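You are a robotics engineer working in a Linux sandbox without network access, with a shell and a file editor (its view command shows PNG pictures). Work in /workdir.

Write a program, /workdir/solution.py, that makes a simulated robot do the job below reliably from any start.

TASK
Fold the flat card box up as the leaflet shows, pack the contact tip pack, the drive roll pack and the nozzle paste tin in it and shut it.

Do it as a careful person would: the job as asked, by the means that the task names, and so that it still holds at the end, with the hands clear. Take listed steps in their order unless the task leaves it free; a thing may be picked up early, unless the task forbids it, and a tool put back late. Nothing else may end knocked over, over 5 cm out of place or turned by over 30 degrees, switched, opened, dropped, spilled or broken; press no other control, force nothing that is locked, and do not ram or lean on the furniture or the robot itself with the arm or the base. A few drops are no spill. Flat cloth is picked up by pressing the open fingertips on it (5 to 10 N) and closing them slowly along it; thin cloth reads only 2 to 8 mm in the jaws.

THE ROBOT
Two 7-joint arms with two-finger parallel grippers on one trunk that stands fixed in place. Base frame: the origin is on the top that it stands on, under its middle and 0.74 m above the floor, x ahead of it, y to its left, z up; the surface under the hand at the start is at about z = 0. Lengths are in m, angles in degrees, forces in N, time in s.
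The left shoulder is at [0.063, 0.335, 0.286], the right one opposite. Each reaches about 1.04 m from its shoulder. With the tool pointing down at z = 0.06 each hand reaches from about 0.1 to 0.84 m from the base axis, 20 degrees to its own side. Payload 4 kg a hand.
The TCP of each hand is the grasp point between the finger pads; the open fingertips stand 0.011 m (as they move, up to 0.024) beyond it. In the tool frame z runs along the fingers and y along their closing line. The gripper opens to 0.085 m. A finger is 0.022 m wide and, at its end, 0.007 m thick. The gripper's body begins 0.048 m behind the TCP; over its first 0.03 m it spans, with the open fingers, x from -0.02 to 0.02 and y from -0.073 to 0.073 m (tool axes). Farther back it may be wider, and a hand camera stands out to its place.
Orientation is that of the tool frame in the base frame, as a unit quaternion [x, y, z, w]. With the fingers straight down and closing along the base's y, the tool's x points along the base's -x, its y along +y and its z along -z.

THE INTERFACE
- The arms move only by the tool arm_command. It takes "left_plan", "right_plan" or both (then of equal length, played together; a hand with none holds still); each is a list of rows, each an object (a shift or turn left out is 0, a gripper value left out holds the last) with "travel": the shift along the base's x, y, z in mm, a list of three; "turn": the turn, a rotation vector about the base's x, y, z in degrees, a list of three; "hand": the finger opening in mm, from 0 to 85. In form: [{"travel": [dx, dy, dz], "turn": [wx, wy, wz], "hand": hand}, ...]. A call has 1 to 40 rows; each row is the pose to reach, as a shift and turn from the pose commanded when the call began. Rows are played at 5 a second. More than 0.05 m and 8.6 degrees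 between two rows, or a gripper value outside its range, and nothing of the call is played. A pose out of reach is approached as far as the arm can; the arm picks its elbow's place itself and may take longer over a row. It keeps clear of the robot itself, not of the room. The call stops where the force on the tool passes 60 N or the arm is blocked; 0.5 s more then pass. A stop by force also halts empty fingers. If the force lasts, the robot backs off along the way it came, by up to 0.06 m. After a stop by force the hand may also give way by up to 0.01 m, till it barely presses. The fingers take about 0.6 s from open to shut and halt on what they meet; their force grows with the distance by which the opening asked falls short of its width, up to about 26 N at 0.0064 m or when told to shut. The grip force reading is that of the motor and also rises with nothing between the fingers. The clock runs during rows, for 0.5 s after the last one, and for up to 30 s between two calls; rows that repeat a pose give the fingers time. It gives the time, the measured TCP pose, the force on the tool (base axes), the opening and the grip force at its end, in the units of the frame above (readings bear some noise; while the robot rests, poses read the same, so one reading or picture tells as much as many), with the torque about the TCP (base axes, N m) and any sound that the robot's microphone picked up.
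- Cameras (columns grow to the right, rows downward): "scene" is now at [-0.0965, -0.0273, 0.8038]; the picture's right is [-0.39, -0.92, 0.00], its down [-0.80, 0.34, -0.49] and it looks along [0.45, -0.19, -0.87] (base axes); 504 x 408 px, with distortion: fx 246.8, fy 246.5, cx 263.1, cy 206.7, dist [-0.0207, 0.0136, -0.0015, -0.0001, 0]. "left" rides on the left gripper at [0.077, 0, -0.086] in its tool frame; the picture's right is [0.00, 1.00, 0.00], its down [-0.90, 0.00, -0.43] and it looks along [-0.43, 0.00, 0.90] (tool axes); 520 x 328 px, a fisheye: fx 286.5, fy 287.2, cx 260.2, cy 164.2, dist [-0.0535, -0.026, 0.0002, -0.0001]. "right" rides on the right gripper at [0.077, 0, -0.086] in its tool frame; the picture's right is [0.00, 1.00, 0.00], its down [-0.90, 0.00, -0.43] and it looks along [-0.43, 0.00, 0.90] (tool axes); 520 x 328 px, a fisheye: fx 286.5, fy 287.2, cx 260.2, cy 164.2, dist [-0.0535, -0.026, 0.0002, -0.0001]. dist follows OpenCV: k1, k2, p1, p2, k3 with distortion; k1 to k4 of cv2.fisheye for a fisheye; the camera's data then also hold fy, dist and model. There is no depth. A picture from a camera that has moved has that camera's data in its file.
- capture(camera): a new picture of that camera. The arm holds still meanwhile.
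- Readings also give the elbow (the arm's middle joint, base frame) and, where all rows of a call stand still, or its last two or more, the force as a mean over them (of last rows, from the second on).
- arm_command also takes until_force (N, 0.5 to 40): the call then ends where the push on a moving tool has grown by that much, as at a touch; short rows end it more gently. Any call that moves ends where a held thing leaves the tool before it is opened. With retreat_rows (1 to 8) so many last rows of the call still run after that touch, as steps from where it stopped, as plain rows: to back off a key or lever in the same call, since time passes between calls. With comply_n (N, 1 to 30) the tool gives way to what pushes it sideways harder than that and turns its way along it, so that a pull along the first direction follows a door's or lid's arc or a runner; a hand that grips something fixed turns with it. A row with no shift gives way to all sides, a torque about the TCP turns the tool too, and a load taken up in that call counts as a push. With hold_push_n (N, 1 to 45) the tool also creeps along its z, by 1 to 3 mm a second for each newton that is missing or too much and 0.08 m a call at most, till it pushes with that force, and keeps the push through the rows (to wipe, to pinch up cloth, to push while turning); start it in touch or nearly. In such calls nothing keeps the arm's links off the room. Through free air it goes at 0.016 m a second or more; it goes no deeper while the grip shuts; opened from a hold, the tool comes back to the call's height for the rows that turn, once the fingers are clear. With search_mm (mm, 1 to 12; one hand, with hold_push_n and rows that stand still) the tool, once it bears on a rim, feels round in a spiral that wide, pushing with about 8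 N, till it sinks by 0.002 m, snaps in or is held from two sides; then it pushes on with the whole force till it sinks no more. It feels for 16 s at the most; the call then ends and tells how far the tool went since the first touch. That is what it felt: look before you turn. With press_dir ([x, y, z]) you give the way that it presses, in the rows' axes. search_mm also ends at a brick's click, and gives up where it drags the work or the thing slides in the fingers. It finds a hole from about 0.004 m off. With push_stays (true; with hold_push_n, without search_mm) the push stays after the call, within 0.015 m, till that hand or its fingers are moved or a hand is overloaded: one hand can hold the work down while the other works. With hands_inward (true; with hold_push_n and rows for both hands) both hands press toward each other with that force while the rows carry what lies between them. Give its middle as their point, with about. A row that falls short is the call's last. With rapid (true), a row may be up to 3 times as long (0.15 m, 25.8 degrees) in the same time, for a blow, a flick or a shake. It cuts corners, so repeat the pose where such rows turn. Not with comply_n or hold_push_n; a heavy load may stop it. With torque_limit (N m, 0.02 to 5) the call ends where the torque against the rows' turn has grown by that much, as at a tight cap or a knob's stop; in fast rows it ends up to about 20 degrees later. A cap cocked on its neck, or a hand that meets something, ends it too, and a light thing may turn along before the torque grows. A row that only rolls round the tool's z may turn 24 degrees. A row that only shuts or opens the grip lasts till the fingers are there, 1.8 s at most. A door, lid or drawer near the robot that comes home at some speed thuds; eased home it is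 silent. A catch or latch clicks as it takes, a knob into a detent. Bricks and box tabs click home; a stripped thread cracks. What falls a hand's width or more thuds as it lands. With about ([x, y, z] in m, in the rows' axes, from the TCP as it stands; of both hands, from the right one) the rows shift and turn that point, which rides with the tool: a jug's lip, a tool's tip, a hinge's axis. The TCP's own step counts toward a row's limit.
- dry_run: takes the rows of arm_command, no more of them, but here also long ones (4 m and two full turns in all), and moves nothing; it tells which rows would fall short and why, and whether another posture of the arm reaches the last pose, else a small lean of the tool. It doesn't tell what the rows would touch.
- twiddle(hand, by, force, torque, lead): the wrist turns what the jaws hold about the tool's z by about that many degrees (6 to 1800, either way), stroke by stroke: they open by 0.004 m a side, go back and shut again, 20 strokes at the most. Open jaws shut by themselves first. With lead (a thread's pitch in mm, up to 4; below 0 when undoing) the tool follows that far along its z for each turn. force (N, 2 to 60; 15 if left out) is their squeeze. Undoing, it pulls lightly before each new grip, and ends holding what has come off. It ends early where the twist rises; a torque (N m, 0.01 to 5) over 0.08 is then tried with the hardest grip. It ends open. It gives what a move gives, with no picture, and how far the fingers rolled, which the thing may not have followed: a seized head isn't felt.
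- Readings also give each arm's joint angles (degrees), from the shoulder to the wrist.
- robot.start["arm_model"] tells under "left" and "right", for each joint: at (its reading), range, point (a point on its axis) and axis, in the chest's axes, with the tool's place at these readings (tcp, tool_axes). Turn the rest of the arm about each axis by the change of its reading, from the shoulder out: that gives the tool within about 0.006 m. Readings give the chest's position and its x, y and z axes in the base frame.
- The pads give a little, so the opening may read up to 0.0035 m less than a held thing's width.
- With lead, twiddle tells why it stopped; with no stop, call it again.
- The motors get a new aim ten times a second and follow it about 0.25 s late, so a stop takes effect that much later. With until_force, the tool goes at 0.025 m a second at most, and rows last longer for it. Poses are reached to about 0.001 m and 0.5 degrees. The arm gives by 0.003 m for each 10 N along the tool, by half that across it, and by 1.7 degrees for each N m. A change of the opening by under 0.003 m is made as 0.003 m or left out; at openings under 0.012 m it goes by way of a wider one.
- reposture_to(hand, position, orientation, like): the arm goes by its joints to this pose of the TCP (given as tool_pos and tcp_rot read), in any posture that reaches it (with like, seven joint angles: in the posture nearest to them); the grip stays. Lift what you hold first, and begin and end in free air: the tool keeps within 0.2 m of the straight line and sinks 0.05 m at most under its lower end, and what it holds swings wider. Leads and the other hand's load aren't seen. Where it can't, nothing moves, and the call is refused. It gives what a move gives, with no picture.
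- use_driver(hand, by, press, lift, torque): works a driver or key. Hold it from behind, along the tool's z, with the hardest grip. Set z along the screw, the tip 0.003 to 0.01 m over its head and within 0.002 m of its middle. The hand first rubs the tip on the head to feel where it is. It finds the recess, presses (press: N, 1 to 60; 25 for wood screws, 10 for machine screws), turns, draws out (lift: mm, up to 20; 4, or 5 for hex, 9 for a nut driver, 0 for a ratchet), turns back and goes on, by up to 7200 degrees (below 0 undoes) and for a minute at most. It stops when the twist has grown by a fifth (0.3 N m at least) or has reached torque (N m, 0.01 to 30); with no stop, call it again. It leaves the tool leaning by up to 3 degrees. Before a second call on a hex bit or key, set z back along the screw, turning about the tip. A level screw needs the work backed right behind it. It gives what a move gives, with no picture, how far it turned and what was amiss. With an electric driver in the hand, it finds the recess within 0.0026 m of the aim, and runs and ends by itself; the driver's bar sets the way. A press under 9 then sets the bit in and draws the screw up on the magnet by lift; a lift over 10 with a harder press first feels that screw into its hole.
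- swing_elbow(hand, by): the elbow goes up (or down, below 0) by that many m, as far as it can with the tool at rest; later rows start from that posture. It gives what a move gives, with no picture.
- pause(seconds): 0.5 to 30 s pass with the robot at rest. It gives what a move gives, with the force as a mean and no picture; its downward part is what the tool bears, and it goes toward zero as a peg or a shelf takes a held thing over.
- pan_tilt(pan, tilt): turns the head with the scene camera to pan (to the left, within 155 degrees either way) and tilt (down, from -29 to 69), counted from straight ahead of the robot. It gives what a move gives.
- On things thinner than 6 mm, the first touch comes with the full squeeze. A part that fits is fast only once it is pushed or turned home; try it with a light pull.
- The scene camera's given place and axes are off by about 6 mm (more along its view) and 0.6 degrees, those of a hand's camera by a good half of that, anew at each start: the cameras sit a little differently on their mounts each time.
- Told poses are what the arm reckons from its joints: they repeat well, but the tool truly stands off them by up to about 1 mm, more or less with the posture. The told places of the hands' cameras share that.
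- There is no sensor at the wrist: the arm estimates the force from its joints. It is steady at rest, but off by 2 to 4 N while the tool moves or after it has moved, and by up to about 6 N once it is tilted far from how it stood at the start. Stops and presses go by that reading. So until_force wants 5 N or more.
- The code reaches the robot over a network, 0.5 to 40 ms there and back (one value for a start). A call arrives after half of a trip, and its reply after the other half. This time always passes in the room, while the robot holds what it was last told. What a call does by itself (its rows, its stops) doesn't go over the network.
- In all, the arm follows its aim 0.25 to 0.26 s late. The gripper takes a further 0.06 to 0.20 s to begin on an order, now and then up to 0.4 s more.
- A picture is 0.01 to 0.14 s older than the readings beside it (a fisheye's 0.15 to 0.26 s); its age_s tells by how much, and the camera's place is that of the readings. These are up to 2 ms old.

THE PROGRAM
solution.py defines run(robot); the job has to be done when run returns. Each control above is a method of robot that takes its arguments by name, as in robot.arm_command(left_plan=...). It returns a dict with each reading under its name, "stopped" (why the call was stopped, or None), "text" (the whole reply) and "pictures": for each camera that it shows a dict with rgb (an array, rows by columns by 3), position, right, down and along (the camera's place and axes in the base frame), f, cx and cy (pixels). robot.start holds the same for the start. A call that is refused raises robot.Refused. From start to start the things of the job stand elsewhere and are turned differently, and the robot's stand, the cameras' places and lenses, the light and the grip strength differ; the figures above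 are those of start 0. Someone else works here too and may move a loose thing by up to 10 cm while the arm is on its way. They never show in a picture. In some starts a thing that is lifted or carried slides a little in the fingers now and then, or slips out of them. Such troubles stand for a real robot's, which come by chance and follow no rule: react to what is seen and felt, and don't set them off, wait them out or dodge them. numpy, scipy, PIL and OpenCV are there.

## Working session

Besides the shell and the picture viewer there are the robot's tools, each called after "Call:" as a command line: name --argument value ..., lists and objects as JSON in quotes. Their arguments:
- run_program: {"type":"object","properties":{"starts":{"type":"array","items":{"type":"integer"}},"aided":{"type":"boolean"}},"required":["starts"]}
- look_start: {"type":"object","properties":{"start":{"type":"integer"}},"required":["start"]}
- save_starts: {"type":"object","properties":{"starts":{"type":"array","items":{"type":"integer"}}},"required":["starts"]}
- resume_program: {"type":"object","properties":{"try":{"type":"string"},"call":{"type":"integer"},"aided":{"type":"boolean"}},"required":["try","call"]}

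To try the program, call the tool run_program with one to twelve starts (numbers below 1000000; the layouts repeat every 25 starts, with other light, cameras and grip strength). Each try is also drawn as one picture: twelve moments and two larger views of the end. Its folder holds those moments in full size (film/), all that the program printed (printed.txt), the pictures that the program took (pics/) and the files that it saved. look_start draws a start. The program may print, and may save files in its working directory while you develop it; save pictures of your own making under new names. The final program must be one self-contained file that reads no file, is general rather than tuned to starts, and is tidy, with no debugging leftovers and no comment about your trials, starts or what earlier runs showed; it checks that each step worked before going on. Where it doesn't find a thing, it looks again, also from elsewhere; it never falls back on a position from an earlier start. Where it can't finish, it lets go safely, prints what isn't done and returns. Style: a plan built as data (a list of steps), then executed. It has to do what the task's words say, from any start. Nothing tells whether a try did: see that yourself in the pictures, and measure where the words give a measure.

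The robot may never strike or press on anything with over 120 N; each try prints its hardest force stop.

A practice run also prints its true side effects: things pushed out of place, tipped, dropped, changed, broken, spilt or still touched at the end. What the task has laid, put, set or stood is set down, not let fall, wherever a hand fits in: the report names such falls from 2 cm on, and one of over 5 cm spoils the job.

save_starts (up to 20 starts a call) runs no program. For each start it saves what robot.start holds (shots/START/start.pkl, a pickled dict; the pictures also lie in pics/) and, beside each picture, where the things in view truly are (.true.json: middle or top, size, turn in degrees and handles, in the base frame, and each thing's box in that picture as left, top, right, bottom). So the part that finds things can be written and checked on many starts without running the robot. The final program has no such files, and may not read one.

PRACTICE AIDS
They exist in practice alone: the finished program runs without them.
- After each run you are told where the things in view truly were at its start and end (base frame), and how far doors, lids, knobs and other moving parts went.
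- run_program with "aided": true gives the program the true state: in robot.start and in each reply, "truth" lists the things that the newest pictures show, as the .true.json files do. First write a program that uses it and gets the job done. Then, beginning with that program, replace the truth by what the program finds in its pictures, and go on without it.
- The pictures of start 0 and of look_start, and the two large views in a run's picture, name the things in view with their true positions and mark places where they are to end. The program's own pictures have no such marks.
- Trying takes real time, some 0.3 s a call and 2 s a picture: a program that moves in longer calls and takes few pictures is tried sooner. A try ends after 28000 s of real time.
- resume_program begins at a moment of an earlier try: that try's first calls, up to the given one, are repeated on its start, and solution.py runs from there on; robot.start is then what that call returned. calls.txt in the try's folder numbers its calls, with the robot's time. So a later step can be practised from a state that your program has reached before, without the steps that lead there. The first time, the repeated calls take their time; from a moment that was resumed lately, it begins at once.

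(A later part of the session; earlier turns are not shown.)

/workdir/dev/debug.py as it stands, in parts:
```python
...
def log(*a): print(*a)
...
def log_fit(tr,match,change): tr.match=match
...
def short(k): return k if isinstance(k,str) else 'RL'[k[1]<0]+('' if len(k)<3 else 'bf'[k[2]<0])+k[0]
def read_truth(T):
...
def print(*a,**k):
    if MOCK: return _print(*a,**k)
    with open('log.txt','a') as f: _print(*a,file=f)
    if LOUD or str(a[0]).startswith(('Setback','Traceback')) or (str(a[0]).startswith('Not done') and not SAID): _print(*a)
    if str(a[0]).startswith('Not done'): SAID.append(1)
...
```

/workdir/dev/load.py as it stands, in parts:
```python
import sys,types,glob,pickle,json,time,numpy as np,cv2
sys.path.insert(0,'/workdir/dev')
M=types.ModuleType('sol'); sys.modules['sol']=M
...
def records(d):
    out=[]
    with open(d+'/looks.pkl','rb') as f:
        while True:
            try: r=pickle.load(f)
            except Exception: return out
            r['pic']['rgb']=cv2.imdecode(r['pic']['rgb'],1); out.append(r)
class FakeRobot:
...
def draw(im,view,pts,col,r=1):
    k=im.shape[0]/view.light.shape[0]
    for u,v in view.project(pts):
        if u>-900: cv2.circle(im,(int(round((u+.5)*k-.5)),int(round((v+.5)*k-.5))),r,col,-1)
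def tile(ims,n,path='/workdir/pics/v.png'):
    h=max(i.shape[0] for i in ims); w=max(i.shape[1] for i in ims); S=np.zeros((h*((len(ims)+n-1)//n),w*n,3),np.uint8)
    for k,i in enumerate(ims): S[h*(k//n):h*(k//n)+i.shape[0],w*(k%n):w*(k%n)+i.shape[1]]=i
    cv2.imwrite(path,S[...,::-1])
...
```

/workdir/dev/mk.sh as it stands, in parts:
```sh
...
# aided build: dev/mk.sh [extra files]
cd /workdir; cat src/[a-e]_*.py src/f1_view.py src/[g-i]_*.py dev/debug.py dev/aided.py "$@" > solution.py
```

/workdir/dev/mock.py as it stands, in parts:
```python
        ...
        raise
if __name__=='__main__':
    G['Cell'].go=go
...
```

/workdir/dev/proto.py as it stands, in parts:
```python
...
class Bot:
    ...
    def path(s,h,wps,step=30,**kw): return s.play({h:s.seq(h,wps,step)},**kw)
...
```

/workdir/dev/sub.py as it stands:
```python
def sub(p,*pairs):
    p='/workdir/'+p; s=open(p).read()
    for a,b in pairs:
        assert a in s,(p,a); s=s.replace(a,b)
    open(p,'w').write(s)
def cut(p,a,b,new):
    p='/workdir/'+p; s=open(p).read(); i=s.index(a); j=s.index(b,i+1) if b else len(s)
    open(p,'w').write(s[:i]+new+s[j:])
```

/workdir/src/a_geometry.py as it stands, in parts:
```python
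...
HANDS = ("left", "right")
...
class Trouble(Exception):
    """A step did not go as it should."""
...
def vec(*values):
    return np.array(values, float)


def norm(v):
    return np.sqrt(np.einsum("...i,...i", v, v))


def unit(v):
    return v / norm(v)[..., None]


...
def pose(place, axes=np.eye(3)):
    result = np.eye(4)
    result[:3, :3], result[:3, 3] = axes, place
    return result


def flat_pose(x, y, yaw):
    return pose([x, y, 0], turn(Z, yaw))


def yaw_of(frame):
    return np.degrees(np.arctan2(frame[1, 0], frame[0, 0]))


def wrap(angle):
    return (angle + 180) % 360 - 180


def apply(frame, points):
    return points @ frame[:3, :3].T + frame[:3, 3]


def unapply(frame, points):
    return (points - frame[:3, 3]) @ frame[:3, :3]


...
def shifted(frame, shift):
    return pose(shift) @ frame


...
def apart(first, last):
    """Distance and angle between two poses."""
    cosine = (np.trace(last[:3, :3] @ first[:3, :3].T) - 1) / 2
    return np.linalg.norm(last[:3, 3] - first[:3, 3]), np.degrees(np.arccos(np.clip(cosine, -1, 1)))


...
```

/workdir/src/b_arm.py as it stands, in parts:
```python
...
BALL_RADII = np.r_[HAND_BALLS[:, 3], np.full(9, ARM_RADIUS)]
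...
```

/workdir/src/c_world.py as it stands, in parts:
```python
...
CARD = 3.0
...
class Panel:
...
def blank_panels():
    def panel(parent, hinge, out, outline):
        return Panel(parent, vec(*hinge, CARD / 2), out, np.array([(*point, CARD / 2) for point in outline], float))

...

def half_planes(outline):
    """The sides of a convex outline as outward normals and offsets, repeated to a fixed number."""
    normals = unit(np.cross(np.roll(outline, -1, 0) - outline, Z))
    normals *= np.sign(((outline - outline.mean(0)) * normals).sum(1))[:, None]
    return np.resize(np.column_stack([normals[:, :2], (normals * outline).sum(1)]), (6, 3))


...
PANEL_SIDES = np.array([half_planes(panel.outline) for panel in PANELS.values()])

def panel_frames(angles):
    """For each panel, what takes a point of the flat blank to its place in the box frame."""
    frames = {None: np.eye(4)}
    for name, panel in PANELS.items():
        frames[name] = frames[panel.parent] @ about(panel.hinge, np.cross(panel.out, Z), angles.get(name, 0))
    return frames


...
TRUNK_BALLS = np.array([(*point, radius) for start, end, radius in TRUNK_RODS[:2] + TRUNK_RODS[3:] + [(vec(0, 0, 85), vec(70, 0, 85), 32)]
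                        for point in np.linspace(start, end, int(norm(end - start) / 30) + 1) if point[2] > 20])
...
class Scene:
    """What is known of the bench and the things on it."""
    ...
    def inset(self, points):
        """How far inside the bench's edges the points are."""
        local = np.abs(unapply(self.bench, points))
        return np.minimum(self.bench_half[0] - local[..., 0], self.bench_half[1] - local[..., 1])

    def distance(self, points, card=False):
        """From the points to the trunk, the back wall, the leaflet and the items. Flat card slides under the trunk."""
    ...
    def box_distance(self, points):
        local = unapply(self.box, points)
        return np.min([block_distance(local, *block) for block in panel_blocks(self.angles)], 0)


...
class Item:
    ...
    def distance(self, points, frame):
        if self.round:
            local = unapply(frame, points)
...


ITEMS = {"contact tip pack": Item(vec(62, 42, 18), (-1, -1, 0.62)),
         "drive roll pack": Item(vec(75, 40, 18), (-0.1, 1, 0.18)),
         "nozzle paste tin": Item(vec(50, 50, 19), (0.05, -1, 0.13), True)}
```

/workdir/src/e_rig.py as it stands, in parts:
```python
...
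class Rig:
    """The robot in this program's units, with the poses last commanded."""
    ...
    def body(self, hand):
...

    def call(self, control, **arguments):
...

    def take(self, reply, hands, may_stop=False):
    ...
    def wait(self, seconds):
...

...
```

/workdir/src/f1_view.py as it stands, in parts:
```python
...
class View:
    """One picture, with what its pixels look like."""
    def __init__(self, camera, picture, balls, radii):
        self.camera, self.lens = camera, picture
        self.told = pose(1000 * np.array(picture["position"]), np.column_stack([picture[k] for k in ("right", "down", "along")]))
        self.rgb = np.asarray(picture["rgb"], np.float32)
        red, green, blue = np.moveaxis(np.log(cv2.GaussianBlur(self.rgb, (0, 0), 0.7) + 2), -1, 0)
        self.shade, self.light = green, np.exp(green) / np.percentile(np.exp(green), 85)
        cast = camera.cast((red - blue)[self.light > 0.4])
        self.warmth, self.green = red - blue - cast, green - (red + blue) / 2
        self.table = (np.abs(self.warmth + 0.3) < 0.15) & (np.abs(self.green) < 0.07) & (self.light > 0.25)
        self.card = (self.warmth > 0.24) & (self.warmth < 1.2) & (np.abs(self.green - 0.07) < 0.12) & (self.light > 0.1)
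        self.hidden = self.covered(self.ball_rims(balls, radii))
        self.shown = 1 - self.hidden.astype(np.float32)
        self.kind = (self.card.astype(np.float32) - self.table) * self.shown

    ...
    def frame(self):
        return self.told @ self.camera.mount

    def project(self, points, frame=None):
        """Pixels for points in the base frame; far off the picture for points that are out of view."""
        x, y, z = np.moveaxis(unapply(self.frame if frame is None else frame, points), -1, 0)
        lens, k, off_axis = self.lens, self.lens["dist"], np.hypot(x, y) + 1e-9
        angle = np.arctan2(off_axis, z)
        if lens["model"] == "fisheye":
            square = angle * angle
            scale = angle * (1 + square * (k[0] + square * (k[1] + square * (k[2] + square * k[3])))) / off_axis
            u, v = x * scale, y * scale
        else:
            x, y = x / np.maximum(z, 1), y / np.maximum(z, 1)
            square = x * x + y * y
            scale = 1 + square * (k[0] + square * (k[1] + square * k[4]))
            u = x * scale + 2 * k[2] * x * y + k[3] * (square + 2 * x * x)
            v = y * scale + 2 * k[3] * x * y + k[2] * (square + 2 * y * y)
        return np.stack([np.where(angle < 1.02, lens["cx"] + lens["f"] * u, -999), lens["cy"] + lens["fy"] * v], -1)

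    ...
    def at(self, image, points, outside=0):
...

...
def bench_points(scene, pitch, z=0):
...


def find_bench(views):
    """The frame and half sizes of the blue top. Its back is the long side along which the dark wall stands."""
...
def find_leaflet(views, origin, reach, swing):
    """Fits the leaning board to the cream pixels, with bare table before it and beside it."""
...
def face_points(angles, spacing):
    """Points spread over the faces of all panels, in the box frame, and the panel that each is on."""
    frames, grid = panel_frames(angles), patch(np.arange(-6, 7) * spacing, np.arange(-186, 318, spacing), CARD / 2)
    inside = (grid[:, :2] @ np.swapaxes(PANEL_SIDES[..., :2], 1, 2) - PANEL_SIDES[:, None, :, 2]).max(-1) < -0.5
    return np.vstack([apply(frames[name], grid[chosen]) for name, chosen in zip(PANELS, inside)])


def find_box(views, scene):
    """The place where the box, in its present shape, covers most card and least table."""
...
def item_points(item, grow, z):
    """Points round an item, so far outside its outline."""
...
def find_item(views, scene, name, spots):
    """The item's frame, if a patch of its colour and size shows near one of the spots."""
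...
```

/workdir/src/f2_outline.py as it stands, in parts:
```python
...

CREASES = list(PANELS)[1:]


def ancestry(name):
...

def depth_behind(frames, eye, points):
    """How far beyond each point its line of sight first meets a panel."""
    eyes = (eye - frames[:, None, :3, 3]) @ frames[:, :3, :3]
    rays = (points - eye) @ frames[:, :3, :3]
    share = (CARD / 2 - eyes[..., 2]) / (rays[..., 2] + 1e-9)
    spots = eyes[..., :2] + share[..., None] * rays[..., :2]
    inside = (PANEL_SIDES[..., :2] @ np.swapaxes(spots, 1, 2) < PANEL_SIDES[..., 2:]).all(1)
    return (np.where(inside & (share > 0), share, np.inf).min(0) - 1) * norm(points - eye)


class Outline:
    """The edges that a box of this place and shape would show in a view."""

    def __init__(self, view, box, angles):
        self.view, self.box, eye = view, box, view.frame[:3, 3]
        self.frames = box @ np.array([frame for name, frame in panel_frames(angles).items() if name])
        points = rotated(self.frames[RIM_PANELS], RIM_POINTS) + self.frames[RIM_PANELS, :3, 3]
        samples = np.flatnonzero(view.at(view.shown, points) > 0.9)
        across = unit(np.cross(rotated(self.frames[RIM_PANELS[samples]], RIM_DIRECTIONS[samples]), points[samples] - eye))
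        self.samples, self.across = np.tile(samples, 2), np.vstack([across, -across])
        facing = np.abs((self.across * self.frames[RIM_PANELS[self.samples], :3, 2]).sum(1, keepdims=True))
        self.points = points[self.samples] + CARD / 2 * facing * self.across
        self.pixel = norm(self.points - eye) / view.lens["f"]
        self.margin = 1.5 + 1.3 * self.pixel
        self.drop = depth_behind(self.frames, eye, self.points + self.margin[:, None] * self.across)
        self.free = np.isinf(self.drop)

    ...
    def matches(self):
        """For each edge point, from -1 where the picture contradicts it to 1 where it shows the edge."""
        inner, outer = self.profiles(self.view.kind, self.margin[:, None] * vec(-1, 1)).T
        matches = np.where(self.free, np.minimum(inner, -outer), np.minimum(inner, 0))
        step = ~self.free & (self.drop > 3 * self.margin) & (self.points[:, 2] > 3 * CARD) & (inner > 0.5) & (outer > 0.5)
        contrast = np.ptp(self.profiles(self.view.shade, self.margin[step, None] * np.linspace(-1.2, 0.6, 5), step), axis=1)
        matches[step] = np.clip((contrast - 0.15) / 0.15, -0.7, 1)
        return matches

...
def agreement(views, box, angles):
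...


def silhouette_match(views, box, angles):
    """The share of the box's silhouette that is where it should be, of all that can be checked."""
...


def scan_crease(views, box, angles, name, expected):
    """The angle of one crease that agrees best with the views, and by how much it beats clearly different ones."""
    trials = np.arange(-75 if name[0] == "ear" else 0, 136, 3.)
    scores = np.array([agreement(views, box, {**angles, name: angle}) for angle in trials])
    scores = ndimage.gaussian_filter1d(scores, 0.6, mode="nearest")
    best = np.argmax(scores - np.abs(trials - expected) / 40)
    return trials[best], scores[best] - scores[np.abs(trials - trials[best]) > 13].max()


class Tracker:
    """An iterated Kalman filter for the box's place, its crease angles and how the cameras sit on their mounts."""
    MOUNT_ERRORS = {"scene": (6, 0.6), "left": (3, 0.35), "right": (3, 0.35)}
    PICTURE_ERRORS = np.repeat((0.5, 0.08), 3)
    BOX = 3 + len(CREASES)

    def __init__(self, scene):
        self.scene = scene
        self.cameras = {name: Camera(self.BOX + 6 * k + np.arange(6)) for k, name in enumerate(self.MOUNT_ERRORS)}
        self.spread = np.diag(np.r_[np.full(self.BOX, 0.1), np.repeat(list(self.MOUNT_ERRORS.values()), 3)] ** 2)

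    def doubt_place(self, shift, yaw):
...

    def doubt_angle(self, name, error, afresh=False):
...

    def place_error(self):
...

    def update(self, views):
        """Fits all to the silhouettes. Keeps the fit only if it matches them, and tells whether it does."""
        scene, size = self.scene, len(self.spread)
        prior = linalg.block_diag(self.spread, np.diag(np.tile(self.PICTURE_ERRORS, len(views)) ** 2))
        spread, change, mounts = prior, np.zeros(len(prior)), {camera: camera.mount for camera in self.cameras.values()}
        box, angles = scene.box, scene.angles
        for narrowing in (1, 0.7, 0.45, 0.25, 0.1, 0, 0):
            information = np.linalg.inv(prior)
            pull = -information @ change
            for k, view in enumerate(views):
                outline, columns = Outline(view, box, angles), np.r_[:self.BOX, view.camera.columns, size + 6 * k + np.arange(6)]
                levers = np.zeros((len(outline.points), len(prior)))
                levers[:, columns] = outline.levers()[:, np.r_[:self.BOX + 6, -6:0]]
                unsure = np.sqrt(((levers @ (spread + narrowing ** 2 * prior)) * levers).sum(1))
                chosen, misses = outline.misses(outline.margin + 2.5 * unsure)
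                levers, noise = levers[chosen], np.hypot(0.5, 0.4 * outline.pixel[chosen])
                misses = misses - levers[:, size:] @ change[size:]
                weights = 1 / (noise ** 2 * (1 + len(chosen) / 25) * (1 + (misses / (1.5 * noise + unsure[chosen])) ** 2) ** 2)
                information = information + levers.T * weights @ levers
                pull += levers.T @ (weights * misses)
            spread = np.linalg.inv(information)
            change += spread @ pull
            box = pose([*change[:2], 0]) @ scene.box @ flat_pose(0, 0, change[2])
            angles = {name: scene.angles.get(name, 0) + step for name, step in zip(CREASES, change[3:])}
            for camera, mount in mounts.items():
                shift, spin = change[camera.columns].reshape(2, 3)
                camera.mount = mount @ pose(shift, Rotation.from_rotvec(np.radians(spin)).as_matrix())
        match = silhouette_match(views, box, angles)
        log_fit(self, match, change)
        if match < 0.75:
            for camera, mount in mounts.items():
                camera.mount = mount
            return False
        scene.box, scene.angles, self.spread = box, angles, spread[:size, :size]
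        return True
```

View /workdir/pics/v.png

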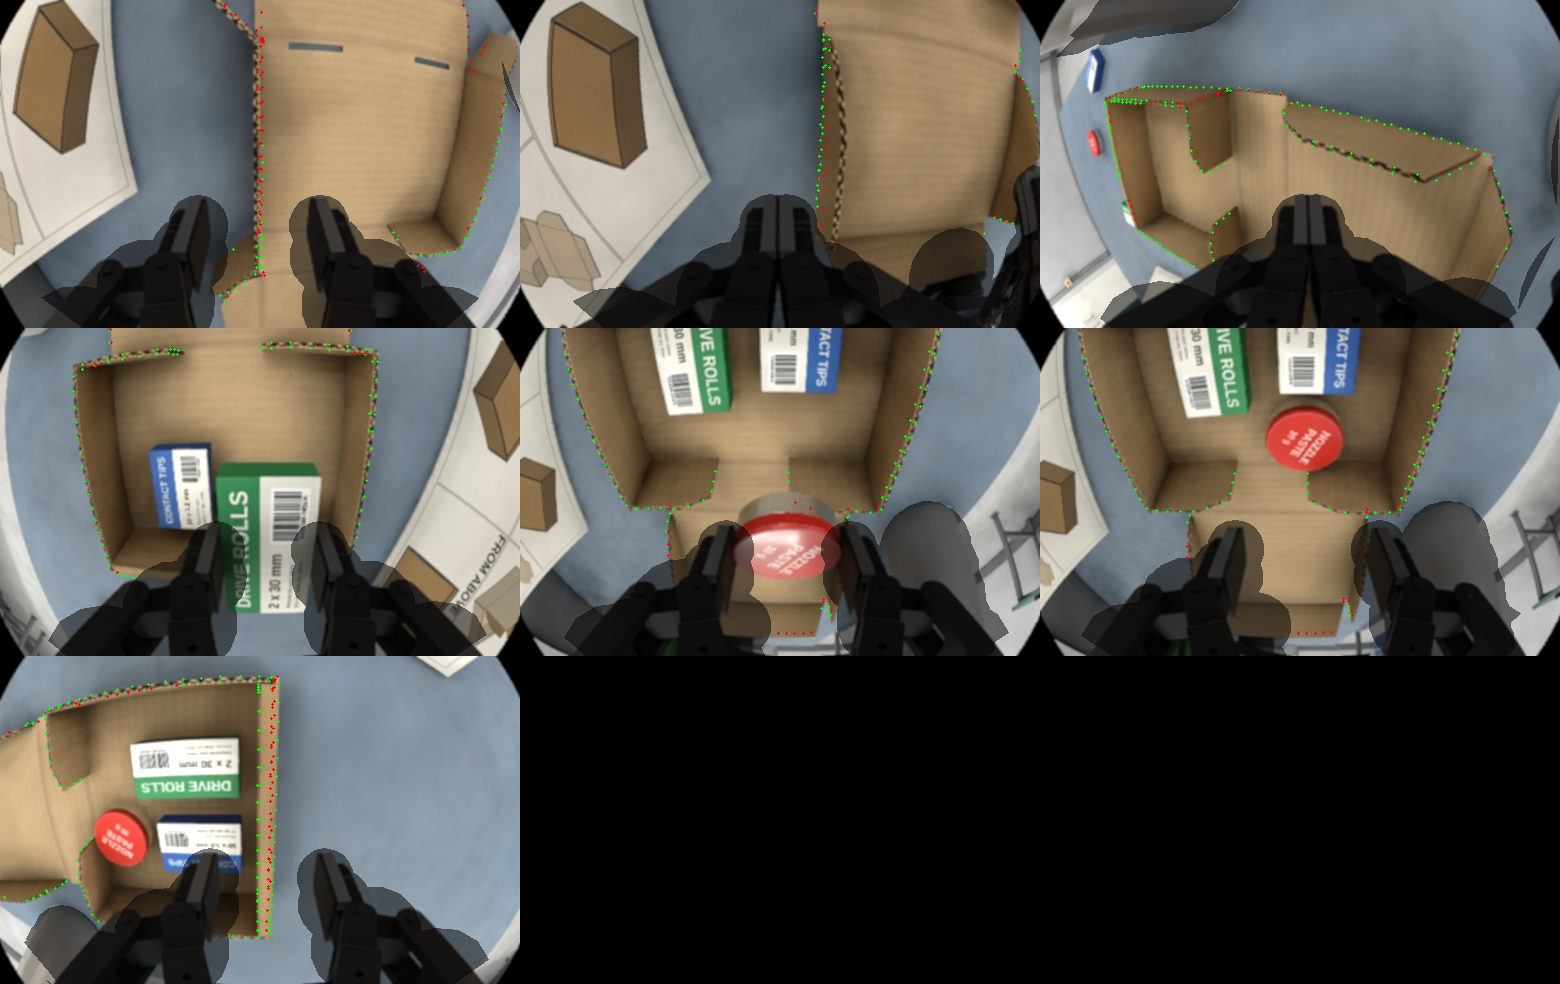

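```bash
cd /workdir && python - <<'E'
import sys; sys.path.insert(0,'/workdir/dev')
from sub import *
cut('src/c_world.py','def half_planes','def panel_frames','''def slab_planes(outline):
    """The faces of a convex panel as outward normals and offsets, repeated to a fixed number."""
    normals = unit(np.cross(np.roll(outline, -1, 0) - outline, Z))
    normals *= np.sign(((outline - outline.mean(0)) * normals).sum(1))[:, None]
    return np.resize(np.vstack([(*Z, CARD), (*-Z, 0), np.column_stack([normals, (normals * outline).sum(1)])]), (8, 4))


PANELS = blank_panels()
PANEL_PLANES = np.array([slab_planes(panel.outline) for panel in PANELS.values()])


''')
sub('src/f1_view.py',("(grid[:, :2] @ np.swapaxes(PANEL_SIDES[..., :2], 1, 2) - PANEL_SIDES[:, None, :, 2]).max(-1) < -0.5","(PANEL_PLANES[..., :3] @ grid.T - PANEL_PLANES[..., 3:]).max(1) < -0.5"))
cut('src/f2_outline.py','def depth_behind','class Outline','''def depth_behind(frames, eye, points):
    """How far beyond each point its line of sight first meets a panel."""
    normals = PANEL_PLANES[..., :3] @ np.swapaxes(frames[:, :3, :3], 1, 2)
    closing = (normals @ (points - eye).T).astype(np.float32) + 1e-6
    shares = (PANEL_PLANES[..., 3:] - normals @ (eye - frames[:, :3, 3])[..., None]).astype(np.float32) / closing
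    enter, leave = np.where(closing < 0, shares, 0).max(1), np.where(closing > 0, shares, np.inf).min(1)
    return (np.where(enter < leave, enter, np.inf).min(0) - 1) * norm(points - eye)


''')
sub('src/f2_outline.py',("self.points + self.margin[:, None] * self.across)\n        self.free","self.points + 0.5 * self.across)\n        self.free"),
("(self.drop > 3 * self.margin)","(self.drop > 8)"),
("np.repeat((0.5, 0.08), 3)","np.repeat((0.6, 0.1), 3)"),
("CREASES = list(PANELS)[1:]\n","""CREASES = list(PANELS)[1:]
CREASE_RANGES = {"ear": (-75, 135), "front": (0, 93), "top": (0, 99), "inner": (0, 108), "back": (0, 93), "lid": (0, 96)}
"""))
cut('src/f2_outline.py','def scan_crease','class Tracker','''def scan_crease(views, box, angles, name, reach):
    """The angle of one crease that agrees best with the views, and by how much it beats clearly different ones."""
    low, high = CREASE_RANGES.get(name[0] if isinstance(name, tuple) else name, (0, 135))
    trials = np.arange(low, high + 1, 3.)
    trials = trials[np.abs(trials - angles[name]) <= reach]
    scores = ndimage.gaussian_filter1d([agreement(views, box, {**angles, name: angle}) for angle in trials], 0.6, mode="nearest")
    scores -= np.abs(trials - angles[name]) / 40
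    off = np.abs(trials - trials[scores.argmax()])
    return (np.average(trials[off < 7], weights=np.exp((scores[off < 7] - scores.max()) / 3)),
            scores.max() - scores[off > 13].max(initial=-99))


''')
cut('src/f2_outline.py','    def update(self, views)',None,'''    def update(self, views):
        """Fits all to the silhouettes. Keeps the fit only if it matches them, and tells whether it does."""
        scene, size = self.scene, len(self.spread)
        prior = linalg.block_diag(self.spread, np.diag(np.tile(self.PICTURE_ERRORS, len(views)) ** 2))
        spread, change = prior, np.zeros(len(prior))
        box, angles = scene.box, scene.angles
        for narrowing in (1, 0.7, 0.45, 0.25, 0.1, 0, 0):
            information = np.linalg.inv(prior)
            pull = -information @ change
            for k, view in enumerate(views):
                outline, columns = Outline(view, box, angles), np.r_[:self.BOX, view.camera.columns, size + 6 * k + np.arange(6)]
                levers = np.zeros((len(outline.points), len(prior)))
                levers[:, columns] = outline.levers()[:, np.r_[:self.BOX + 6, -6:0]]
                unsure = np.sqrt(((levers @ (spread + narrowing ** 2 * prior)) * levers).sum(1))
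                chosen, misses = outline.misses(outline.margin + 2.5 * unsure)
                levers, noise = levers[chosen], np.hypot(0.5, 0.3 * outline.pixel[chosen])
                weights = 1 / (noise ** 2 * (1 + len(chosen) / 25) * (1 + (misses / (1.5 * noise + unsure[chosen])) ** 2) ** 2)
                information = information + levers.T * weights @ levers
                pull += levers.T @ (weights * misses)
            spread = np.linalg.inv(information)
            change += spread @ pull
            box = shifted(scene.box @ flat_pose(0, 0, change[2]), [*change[:2], 0])
            angles = {name: scene.angles.get(name, 0) + step for name, step in zip(CREASES, change[3:])}
            for view, own in zip(views, change[size:].reshape(-1, 6)):
                view.trim = small_move(change[view.camera.columns] + own)
        match = silhouette_match(views, box, angles)
        log_fit(self, match, change)
        if match > 0.75:
            scene.box, scene.angles, self.spread = box, angles, spread[:size, :size]
            for camera in self.cameras.values():
                camera.mount = camera.mount @ small_move(change[camera.columns])
        for view, own in zip(views, change[size:].reshape(-1, 6)):
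            view.trim = small_move(own * (match > 0.75))
        return match > 0.75
''')
sub('src/f2_outline.py',("class Tracker:",'''def small_move(change):
    return pose(change[:3], Rotation.from_rotvec(np.radians(change[3:])).as_matrix())


class Tracker:'''))
sub('src/f1_view.py',("self.camera, self.lens = camera, picture","self.camera, self.lens, self.trim = camera, picture, np.eye(4)"),
("return self.told @ self.camera.mount","return self.told @ self.camera.mount @ self.trim"),
("def project(self, points, frame=None):","def project(self, points):"),("unapply(self.frame if frame is None else frame, points)","unapply(self.frame, points)"))
E
cat > src/f3_eyes.py <<'E'


# ---------------------------------------------------------------- keeping track of things

class Eyes:
    """Keeps the scene up to date from the cameras."""
    HEAD = vec(-120, 0, 800)

    def __init__(self, rig, scene):
        self.rig, self.scene, self.tracker = rig, scene, Tracker(scene)
        self.loose = set()     # creases that have been folded and are free to swing
        self.unseen = {}       # creases that have been worked and not seen since, with their angles before
        self.faced, self.panorama = None, []

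    def picture(self, camera):
        hiding = {hand: np.r_[:10] if hand == camera else np.r_[:len(BALL_RADII)] for hand in HANDS}
        balls = np.vstack([np.column_stack([self.rig.body(hand), BALL_RADII])[hiding[hand]] for hand in HANDS] + [TRUNK_BALLS])
        reply = self.rig.call("capture", camera=camera)
        log_picture(self, camera, reply)
        return View(self.tracker.cameras[camera], reply["pictures"][camera], balls[:, :3], balls[:, 3] + 3)

    def turn_head(self, pan, tilt):
        self.rig.take(self.rig.call("pan_tilt", pan=float(np.clip(pan, -150, 150)), tilt=float(min(tilt, 68))), ())

    def look(self, point, hands):
        """Pictures from the hands and from the head, which turns toward the point."""
        if self.faced is None or norm(point - self.faced) > 150:
            x, y, z = point - self.HEAD
            self.turn_head(np.degrees(np.arctan2(y, x)), np.degrees(np.arctan2(-z, np.hypot(x, y))))
            self.faced = point
        self.rig.wait(0.5)
        return [self.picture(camera) for camera in (*hands, "scene")]

    def look_round(self):
        self.faced, self.panorama = None, []
        for pan in (-144, -72, 0, 72, 144):
            self.turn_head(pan, 58)
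            self.rig.wait(0.5)
            self.panorama.append(self.picture("scene"))

    def sweep(self):
        """Finds the bench, the leaflet, the box and those items that the head can see."""
        scene = self.scene
        self.look_round()
        scene.bench, scene.bench_half = find_bench(self.panorama)
        scene.leaflet = find_leaflet(self.panorama, scene.bench, scene.bench_half - 90, 40)[0]
        self.place_box_afresh()
        self.note_items(self.panorama)

    def sharpen(self):
        """Goes over the head's pictures again, once it is known how its camera sits."""
        self.scene.leaflet = find_leaflet(self.panorama, self.scene.leaflet, (24, 24), 5)[0]
        self.note_items(self.panorama)

    def place_box_afresh(self):
        self.scene.box = find_box(self.panorama, self.scene)
        self.tracker.doubt_place(12, 2.5)
        self.tracker.update(self.panorama)

    def doubt(self, shift, yaw, expected=()):
        """Takes note that the box has been handled, and of the angles that this was meant to leave."""
        self.tracker.doubt_place(shift, yaw)
        for name in self.loose:
            self.tracker.doubt_angle(name, 3.5)
        for name in expected:
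            self.unseen.setdefault(name, self.scene.angles.get(name, 0))
            self.scene.angles[name] = expected[name]
            self.loose.add(name)

    def lock(self, angles):
        """Takes note of creases that are now held at known angles."""
        for name, angle in angles.items():
            self.scene.angles[name] = angle
            self.tracker.doubt_angle(name, 0.6, afresh=True)
            self.unseen.pop(name, None)
            self.loose.discard(name)

    def fit(self, views, creases):
        """Searches the whole range of the creases, given with their earlier angles, and then fits all closely."""
        scene, leads = self.scene, {}
        guesses = [{**scene.angles, **{name: before + share * (scene.angles[name] - before) for name, before in creases.items()}}
                   for share in np.linspace(1, 0, 9 if creases else 1)]
        scene.angles = max(guesses, key=lambda angles: agreement(views, scene.box, angles) + 3 * (angles is guesses[0]))
        for name in sorted(creases, key=CREASES.index):
            scene.angles[name], leads[name] = scan_crease(views, scene.box, scene.angles, name, 360)
            self.tracker.doubt_angle(name, 3 if leads[name] > 3 else 12, afresh=True)
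        if not self.tracker.update(views):
            return False
        for name in leads:
            scene.angles[name], lead = scan_crease(views, scene.box, scene.angles, name, 18)
            self.tracker.doubt_angle(name, 2 if lead > 3 else 12, afresh=True)
            if min(lead, leads[name] + 2) > 3:
                self.unseen.pop(name, None)
        log_leads(self, leads)
        return True

    def watch_box(self, hands, within=np.inf):
        """Sees where the box is and how it is folded; it is a setback if it is not within so much of where it was."""
        scene, before, angles = self.scene, self.scene.box, dict(self.scene.angles)
        views = self.look(apply(before, 60 * Y), hands)
        for attempt in range(3):
            if attempt == 2:
                self.look_round()
                scene.box = find_box(self.panorama, scene)
            if self.fit(views, {**{name: angles[name] for name in self.loose if attempt}, **self.unseen}):
                break
            scene.angles = dict(angles)
            self.tracker.doubt_place(10, 2.5)
        else:
            raise Trouble("the box does not look as it should")
        log_box(self, attempt)
        self.check_items(views)
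        if apart(before, scene.box) @ vec(1, 2) > within:
            raise Trouble("the box is not where it was")
        return views

    def note_items(self, views, names=ITEMS):
        """Looks for the items all over the bench; gives those that it finds."""
        found = {name: find_item(views, self.scene, name, bench_points(self.scene, 8, 14)) for name in names}
        found = {name: frame for name, frame in found.items() if frame is not None}
        self.scene.items.update(found)
        return found

    def check_items(self, views):
        """Forgets an item's place if the table is bare there, and looks for it again."""
        for name, frame in list(self.scene.items.items()):
            if max(view.at(-view.kind, apply(frame, item_points(ITEMS[name], -9, 9))).mean() for view in views) > 0.75:
                del self.scene.items[name]
                log('   gone', name)
                self.note_items(views, [name])

    def spot_item(self, name, point, hands):
        return name in self.note_items(self.look(point, hands), [name])

    def hiding_places(self):
        """The middles of the parts of the bench that the head does not see bare, the largest first."""
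        spots = bench_points(self.scene, 15, 9)
        spots = spots[(self.scene.distance(spots) > 20) & (self.scene.box_distance(spots) > 20) & (self.scene.inset(spots) > 30)]
        spots, places = spots[np.max([view.at(-view.kind, spots) for view in self.panorama], 0) < 0.5], []
        while len(spots) and len(places) < 8:
            near = norm(spots[:, None] - spots) < 170
            cluster = near[near.sum(1).argmax()]
            places.append(spots[cluster].mean(0))
            spots = spots[~cluster]
        return places
E
cat >> dev/debug.py <<'E'
def log_picture(eyes,camera,reply): pass
def log_leads(eyes,leads): eyes.leads=leads
def log_box(eyes,attempt): eyes.attempt=attempt
E
cat > dev/t_track.py <<'E'
"""Replays logged looks through the real Eyes."""
import sys; sys.path.insert(0,'/workdir/dev')
from load import *
from itertools import groupby
class Replay(Eyes):
    def mk(s,r):
        s.rig=Rig(FakeRobot(r['reading'])); s.rig.call=lambda c,camera: dict(pictures={camera:r['pic']}); return s.picture(r['cam'])
    def look(s,point,hands): s.V=[s.mk(r) for r in s.group]; return s.V
    def look_round(s): s.panorama=[s.mk(r) for r in s.pan]
def overlay(v,sc):
    im=np.ascontiguousarray(v.rgb.astype(np.uint8)); im[v.hidden]//=2; o=Outline(v,sc.box,sc.angles); m=o.matches()
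    draw(im,v,o.points[m>.3],(0,255,0)); draw(im,v,o.points[m<-.3],(255,0,0)); return im
LOCK={'front':89.5,'top':81.5,'inner':97.5,('side',1):90,('side',-1):90,**{('ear',a,b):90.5 for a in(1,-1) for b in(1,-1)}}
def ierr(sc,T,names): return [f"{n[:3]} {apart(sc.items[n],T['items'][n])[0]:.1f}/{0 if ITEMS[n].round else (yaw_of(sc.items[n])-yaw_of(T['items'][n])+90)%180-90:.0f}" if n in sc.items and n in T['items'] else n[:3]+(' MISSED' if n not in sc.items else ' ?') for n in names]
def replay(d,verbose=True,show=()):
    R=records(d); sc=Scene(); E=Replay(None,sc); E.pan=R[:5]; errs=[]; ims=[]; TA={}; T0=read_truth(sum([r['truth'] for r in R[:12]],[]))
    E.sweep(); last=R[5]['box']; msg0=['sweep box',unapply(last,sc.box[:3,3])[:2],round(wrap(yaw_of(sc.box)-yaw_of(last)),1)]
    for n,g in groupby(R[5:],key=lambda r:r['n']):
        E.group=g=list(g); r=g[0]; T=read_truth(sum([x['truth'] for x in g],[])); TA.update(T['angles']); t0=time.time()
        if r['kind'][0]=='item':
            name=r['kind'][1]; sc.items.pop(name,None); E.spot_item(name,None,None); m=ierr(sc,T,[name]); msg0+=m; sc.items.pop(name,None)
        if r['kind'][0]!='box' or T.get('tilt',0)>4 or any('tilt' in e and e['tilt'] for _,_,e in r['doubts']): continue
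        if any(s>=10 for s,_,_ in r['doubts']): sc.box=r['box']@np.linalg.inv(last)@sc.box
        exp={}
        for s,y,e in r['doubts']:
            if 'tilt' in e: continue
            e=dict(e)
            for k in list(e):
                if k[0]=='ear' and e[k]<0: e[k]=-41
            exp.update(e); E.doubt(s,y,e)
        ok=True; E.attempt=0; E.leads={}
        try: E.watch_box([])
        except Trouble: ok=False; sc.box=T.get('box',r['box']); sc.angles.update(TA); E.unseen={}
        if n==4:
            E.sharpen(); msg0+=ierr(sc,T0,ITEMS)+(['leaflet',round(apart(sc.leaflet,T0['leaflet'])[0],1),round(apart(sc.leaflet,T0['leaflet'])[1],1)] if 'leaflet' in T0 else [])+['|']
        msg=[f'{short(k)} {sc.angles[k]:.0f}({TA.get(k,0):.0f}) c{c:.0f}'+'?'*(k in E.unseen) for k,c in E.leads.items()]
        need=r['kind'][2]; bad=any(abs(sc.angles[k]-TA.get(k,0))>4 or k in E.unseen for k in need if k not in('inner','top'))
        if 'front' in exp and TA['front']>85: E.lock(LOCK)
        last=T.get('box',r['box']); e=unapply(last,sc.box[:3,3])[:2]; ey=wrap(yaw_of(sc.box)-yaw_of(last))
        if 'box' in T: errs.append((norm(e),E.tracker.match))
        if verbose or not ok or E.attempt or ('box' in T and norm(e)>(2.5 if r['kind'][1] else 4)) or bad:
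            print(' ',n,len(g),'pre' if r['kind'][1] else 'post',f'ok{E.attempt}' if ok else 'LOST',f'{E.tracker.match:.2f} sd {E.tracker.place_error():.1f} err',e,f'{ey:.1f}','' if 'box' in T else '?',*msg,f'{time.time()-t0:.1f}s')
        if n in show: ims+=[overlay(v,sc) for v in E.V]
    print(d[5:],'mean err',np.mean(errs,0).round(2).tolist(),*msg0)
    if ims: tile(ims,3)
if __name__=='__main__':
    if sys.argv[1]=='-q':
        for d in sys.argv[2:]: replay(d,False)
    else: replay(sys.argv[1],False,list(map(int,sys.argv[2:])))
E
sed -i 's/src\/f1_view.py/src\/f1_view.py/' dev/mk.sh; export OMP_NUM_THREADS=1 OPENBLAS_NUM_THREADS=1; time (ls -d runs/068_* | xargs -P2 -n1 python dev/t_track.py -q 2>&1 | cut -c1-210)
```

```text
  1 1 post LOST 0.22 sd 31.4 err [0. 0.] 0.0  0.9s
  2 1 post ok0 0.84 sd 4.7 err [5.8 1. ] -0.4  0.1s
  3 1 post LOST 0.31 sd 26.4 err [0. 0.] 0.0  0.9s
  20 2 post ok0 0.87 sd 1.0 err [-0.8  0.3] -0.1  Lbear 92(92) c0? 0.7s
  62 2 post ok0 0.97 sd 0.8 err [ 0.3 -0.2] 0.6  back 93(88) c128 lid 92(92) c81 flap 80(88) c4 1.1s
068_start2 mean err [1.19, 0.89] sweep box [  1.4 116.1] -178.6 con MISSED dri 3.5/5 noz 10.3/0 leaflet 9.2 0.5 | con 1.0/-1 dri 2.0/-0 noz 1.2/0
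  1 1 post LOST 0.63 sd 26.2 err [0. 0.] 0.0  1.0s
  2 1 post ok0 0.85 sd 4.8 err [-2.3 -5.1] -0.4  0.0s
  3 1 post LOST 0.72 sd 26.4 err [0. 0.] 0.0  0.9s
  4 1 post LOST 0.53 sd 37.1 err [0. 0.] 0.0  1.3s
  5 2 pre LOST 0.75 sd 45.3 err [0. 0.] 0.0  1.0s
  6 2 post ok0 0.76 sd 3.0 err [1.8 0.2] -0.2  Lside 95(91) c-10? Lbear -37(-37) c2 Lfear -36(-37) c11 1.6s
  9 2 pre ok0 0.93 sd 1.2 err [-0.1  2.7] -0.2  0.1s
  35 1 pre LOST 0.00 sd 26.0 err [0. 0.] 0.0  1.6s
  36 1 post LOST 0.00 sd 39.8 err [0. 0.] 0.0  1.9s
068_start16 mean err [0.89, 0.85] sweep box [0.1 3. ] -0.8 con 4.8/-0 dri 8.3/-1 noz 11.5/0 leaflet 2.4 0.1 |
  1 1 post LOST 0.69 sd 26.5 err [0. 0.] 0.0  0.8s
  2 1 post ok0 0.88 sd 4.7 err [2.  5.9] 0.5  0.1s
068_start21 mean err [1.05, 0.92] sweep box [-6.1 -2.7] -0.0 con 11.5/-2 dri 9.3/-5 noz 10.4/0 leaflet 6.8 0.7 | con 0.6/-0 dri 2.3/-0 noz 3.1/0
  1 1 post LOST 0.71 sd 31.4 err [0. 0.] 0.0  0.9s
  3 1 post LOST 0.72 sd 26.4 err [0. 0.] 0.0  0.8s
  4 1 post LOST 0.68 sd 37.0 err [0. 0.] 0.0  1.5s
  5 2 pre LOST 0.64 sd 45.2 err [0. 0.] 0.0  1.3s
  6 2 post LOST 0.12 sd 52.4 err [0. 0.] 0.0  4.7s
  7 1 pre ok0 0.90 sd 4.0 err [ 0.5 -3.2] 0.6  0.1s
068_start3 mean err [0.79, 0.9] sweep box [ 1.4 -7.3] 0.2 con 24.1/83 dri 17.3/2 noz 24.5/0 leaflet 14.1 0.8 | con 2.8/-0 dri 1.6/-0 noz 3.6/0
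  1 1 post LOST 0.19 sd 31.4 err [0. 0.] 0.0  0.9s
  2 1 post ok0 0.96 sd 4.7 err [3.8 2.1] -0.4  0.1s
  3 1 post ok0 0.81 sd 3.4 err [3.2 2.4] -0.3  0.1s
  7 1 pre ok1 0.78 sd 1.7 err [-0.8  1.4] -0.1  Rside 92(93) c44 Rbear -41(-41) c15 Rfear -42(-41) c0? 1.3s
  16 2 post ok0 0.90 sd 1.0 err [1.5 0.3] -0.1  Rfear -48(93) c2? 0.6s
  43 2 post ok0 0.97 sd 1.1 err [-0.2 -2.7] -0.1  Rwing 93(92) c-10? 0.4s
068_start5 mean err [1.39, 0.9] sweep box [  7.4 126.1] -178.1 con MISSED dri 8.3/6 noz 12.5/0 leaflet 7.8 0.5 | con 2.0/-1 con 0.7/0 con 0.8/0 dri 1.8/-1 noz 1.0/0
  1 1 post LOST 0.47 sd 31.4 err [0. 0.] 0.0  1.2s
  2 1 post LOST 0.62 sd 40.8 err [0. 0.] 0.0  0.9s
  3 1 post ok0 0.78 sd 4.9 err [3.7 2.4] 0.2  0.1s
  4 1 post LOST 0.73 sd 26.4 err [0. 0.] 0.0  1.2s
  5 1 pre ok0 0.82 sd 4.5 err [-2.4  2. ] -0.2  0.1s
  6 1 post LOST 0.05 sd 64.4 err [0. 0.] 0.0  0.9s
  7 1 pre LOST 0.72 sd 69.5 err [0. 0.] 0.0  1.0s
  8 1 post LOST 0.04 sd 94.6 err [0. 0.] 0.0  1.0s
  9 2 pre ok0 0.94 sd 3.6 err [-0.1 -3.2] -0.2  0.1s
  38 2 post ok0 0.96 sd 1.1 err [-0.2  0.7] -0.3  back 6(6) c97 lid 9(10) c62 flap 45(41) c17 1.3s
068_start9 mean err [1.16, 0.87] sweep box [ 3.6 -0.8] 0.2 con 10.8/6 dri 11.4/10 noz 0.5/0 | con 2.0/1 dri 2.1/0 noz 2.4/0
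real	1m12.877s
user	2m9.840s
sys	0m3.323s
```

```bash
cd /workdir && ls -la . src dev && wc -l src/* dev/*.py && cat dev/mk.sh
```

```text
.:
total 144
drwxr-xr-x  9 agent agent  4096 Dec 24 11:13 .
drwxr-xr-x 22 root  root   4096 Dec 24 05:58 ..
drwxr-xr-x  2 agent agent  4096 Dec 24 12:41 dev
-rw-r--r--  1 agent agent  1005 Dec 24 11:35 log.txt
drwxr-xr-x  2 agent agent  4096 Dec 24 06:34 pics
drwxr-xr-x 95 agent agent  4096 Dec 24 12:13 runs
drwxr-xr-x 27 agent agent  4096 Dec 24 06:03 shots
-rw-r--r--  1 agent agent 96536 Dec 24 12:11 solution.py
drwxr-xr-x  2 agent agent  4096 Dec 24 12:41 src
drwxr-xr-x  2 agent agent  4096 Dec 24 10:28 src_v1
drwxr-xr-x  3 agent agent  4096 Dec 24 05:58 start0

dev:
total 164
drwxr-xr-x 2 agent agent 4096 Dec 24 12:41 .
drwxr-xr-x 9 agent agent 4096 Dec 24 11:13 ..
-rw-r--r-- 1 agent agent 4302 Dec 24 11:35 aided.py
-rwxr-xr-x 1 agent agent  578 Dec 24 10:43 allmock.sh
-rw-r--r-- 1 agent agent 7602 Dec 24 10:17 base.py
-rw-r--r-- 1 agent agent 7602 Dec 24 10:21 base_old.py
-rw-r--r-- 1 agent agent 1182 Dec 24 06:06 cam.py
-rw-r--r-- 1 agent agent  508 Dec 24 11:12 cl.py
-rw-r--r-- 1 agent agent 2165 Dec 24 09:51 close1.py
-rw-r--r-- 1 agent agent 1475 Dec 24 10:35 colors.py
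-rw-r--r-- 1 agent agent 3895 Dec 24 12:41 debug.py
-rw-r--r-- 1 agent agent  833 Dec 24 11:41 e.py
-rw-r--r-- 1 agent agent 1463 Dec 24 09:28 fitk.py
-rw-r--r-- 1 agent agent  699 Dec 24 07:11 full.py
-rw-r--r-- 1 agent agent  147 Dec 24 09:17 g.py
-rw-r--r-- 1 agent agent 1748 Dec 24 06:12 kin.py
-rw-r--r-- 1 agent agent  647 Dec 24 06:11 kin0.py
-rw-r--r-- 1 agent agent  128 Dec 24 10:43 leaflets.txt
-rw-r--r-- 1 agent agent 3625 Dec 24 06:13 lib0.py
-rw-r--r-- 1 agent agent 2382 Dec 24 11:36 load.py
-rwxr-xr-x 1 agent agent  158 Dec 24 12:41 mk.sh
-rw-r--r-- 1 agent agent 3382 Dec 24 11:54 mock.py
-rw-r--r-- 1 agent agent  904 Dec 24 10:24 mosaic.py
-rw-r--r-- 1 agent agent  506 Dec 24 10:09 near.py
-rw-r--r-- 1 agent agent 1876 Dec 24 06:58 ops.py
-rw-r--r-- 1 agent agent 5755 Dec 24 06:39 proto.py
-rw-r--r-- 1 agent agent  473 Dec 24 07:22 sheet.py
-rw-r--r-- 1 agent agent  296 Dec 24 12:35 sub.py
-rw-r--r-- 1 agent agent  988 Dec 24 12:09 t_gap.py
-rw-r--r-- 1 agent agent 1059 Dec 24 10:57 t_go.py
-rw-r--r-- 1 agent agent  966 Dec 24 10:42 t_mask.py
-rw-r--r-- 1 agent agent  621 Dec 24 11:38 t_path.py
-rw-r--r-- 1 agent agent 1547 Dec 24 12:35 t_rect.py
-rw-r--r-- 1 agent agent  923 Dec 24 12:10 t_ref.py
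-rw-r--r-- 1 agent agent 1359 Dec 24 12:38 t_scatter.py
-rw-r--r-- 1 agent agent 1480 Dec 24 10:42 t_survey.py
-rw-r--r-- 1 agent agent 3652 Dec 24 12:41 t_track.py

src:
total 132
drwxr-xr-x 2 agent agent  4096 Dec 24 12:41 .
drwxr-xr-x 9 agent agent  4096 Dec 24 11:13 ..
-rw-r--r-- 1 agent agent  3946 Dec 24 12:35 a_geometry.py
-rw-r--r-- 1 agent agent  5328 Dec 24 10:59 b_arm.py
-rw-r--r-- 1 agent agent  6701 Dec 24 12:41 c_world.py
-rw-r--r-- 1 agent agent 17126 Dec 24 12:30 d_plan.py
-rw-r--r-- 1 agent agent  7342 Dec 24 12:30 e_rig.py
-rw-r--r-- 1 agent agent 11367 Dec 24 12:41 f1_view.py
-rw-r--r-- 1 agent agent 10071 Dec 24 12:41 f2_outline.py
-rw-r--r-- 1 agent agent  7188 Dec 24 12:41 f3_eyes.py
-rw-r--r-- 1 agent agent 17104 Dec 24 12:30 g_ops.py
-rw-r--r-- 1 agent agent  7261 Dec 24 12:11 h_cell.py
-rw-r--r-- 1 agent agent 13033 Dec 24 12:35 i_steps.py
   139 src/a_geometry.py
   103 src/b_arm.py
   139 src/c_world.py
   317 src/d_plan.py
   158 src/e_rig.py
   207 src/f1_view.py
   177 src/f2_outline.py
   145 src/f3_eyes.py
   327 src/g_ops.py
   132 src/h_cell.py
   329 src/i_steps.py
    61 dev/aided.py
   117 dev/base.py
   117 dev/base_old.py
    27 dev/cam.py
     7 dev/cl.py
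    27 dev/close1.py
    19 dev/colors.py
    69 dev/debug.py
    14 dev/e.py
    18 dev/fitk.py
    13 dev/full.py
     2 dev/g.py
    29 dev/kin.py
    12 dev/kin0.py
    67 dev/lib0.py
    43 dev/load.py
    53 dev/mock.py
    15 dev/mosaic.py
    10 dev/near.py
    36 dev/ops.py
   113 dev/proto.py
     8 dev/sheet.py
     8 dev/sub.py
    19 dev/t_gap.py
    14 dev/t_go.py
    13 dev/t_mask.py
    11 dev/t_path.py
    22 dev/t_rect.py
    20 dev/t_ref.py
    19 dev/t_scatter.py
    17 dev/t_survey.py
    49 dev/t_track.py
  3242 total
#!/bin/bash
# aided build: dev/mk.sh [extra files]
cd /workdir; cat src/[a-e]_*.py src/f1_view.py src/[g-i]_*.py dev/debug.py dev/aided.py "$@" > solution.py
```

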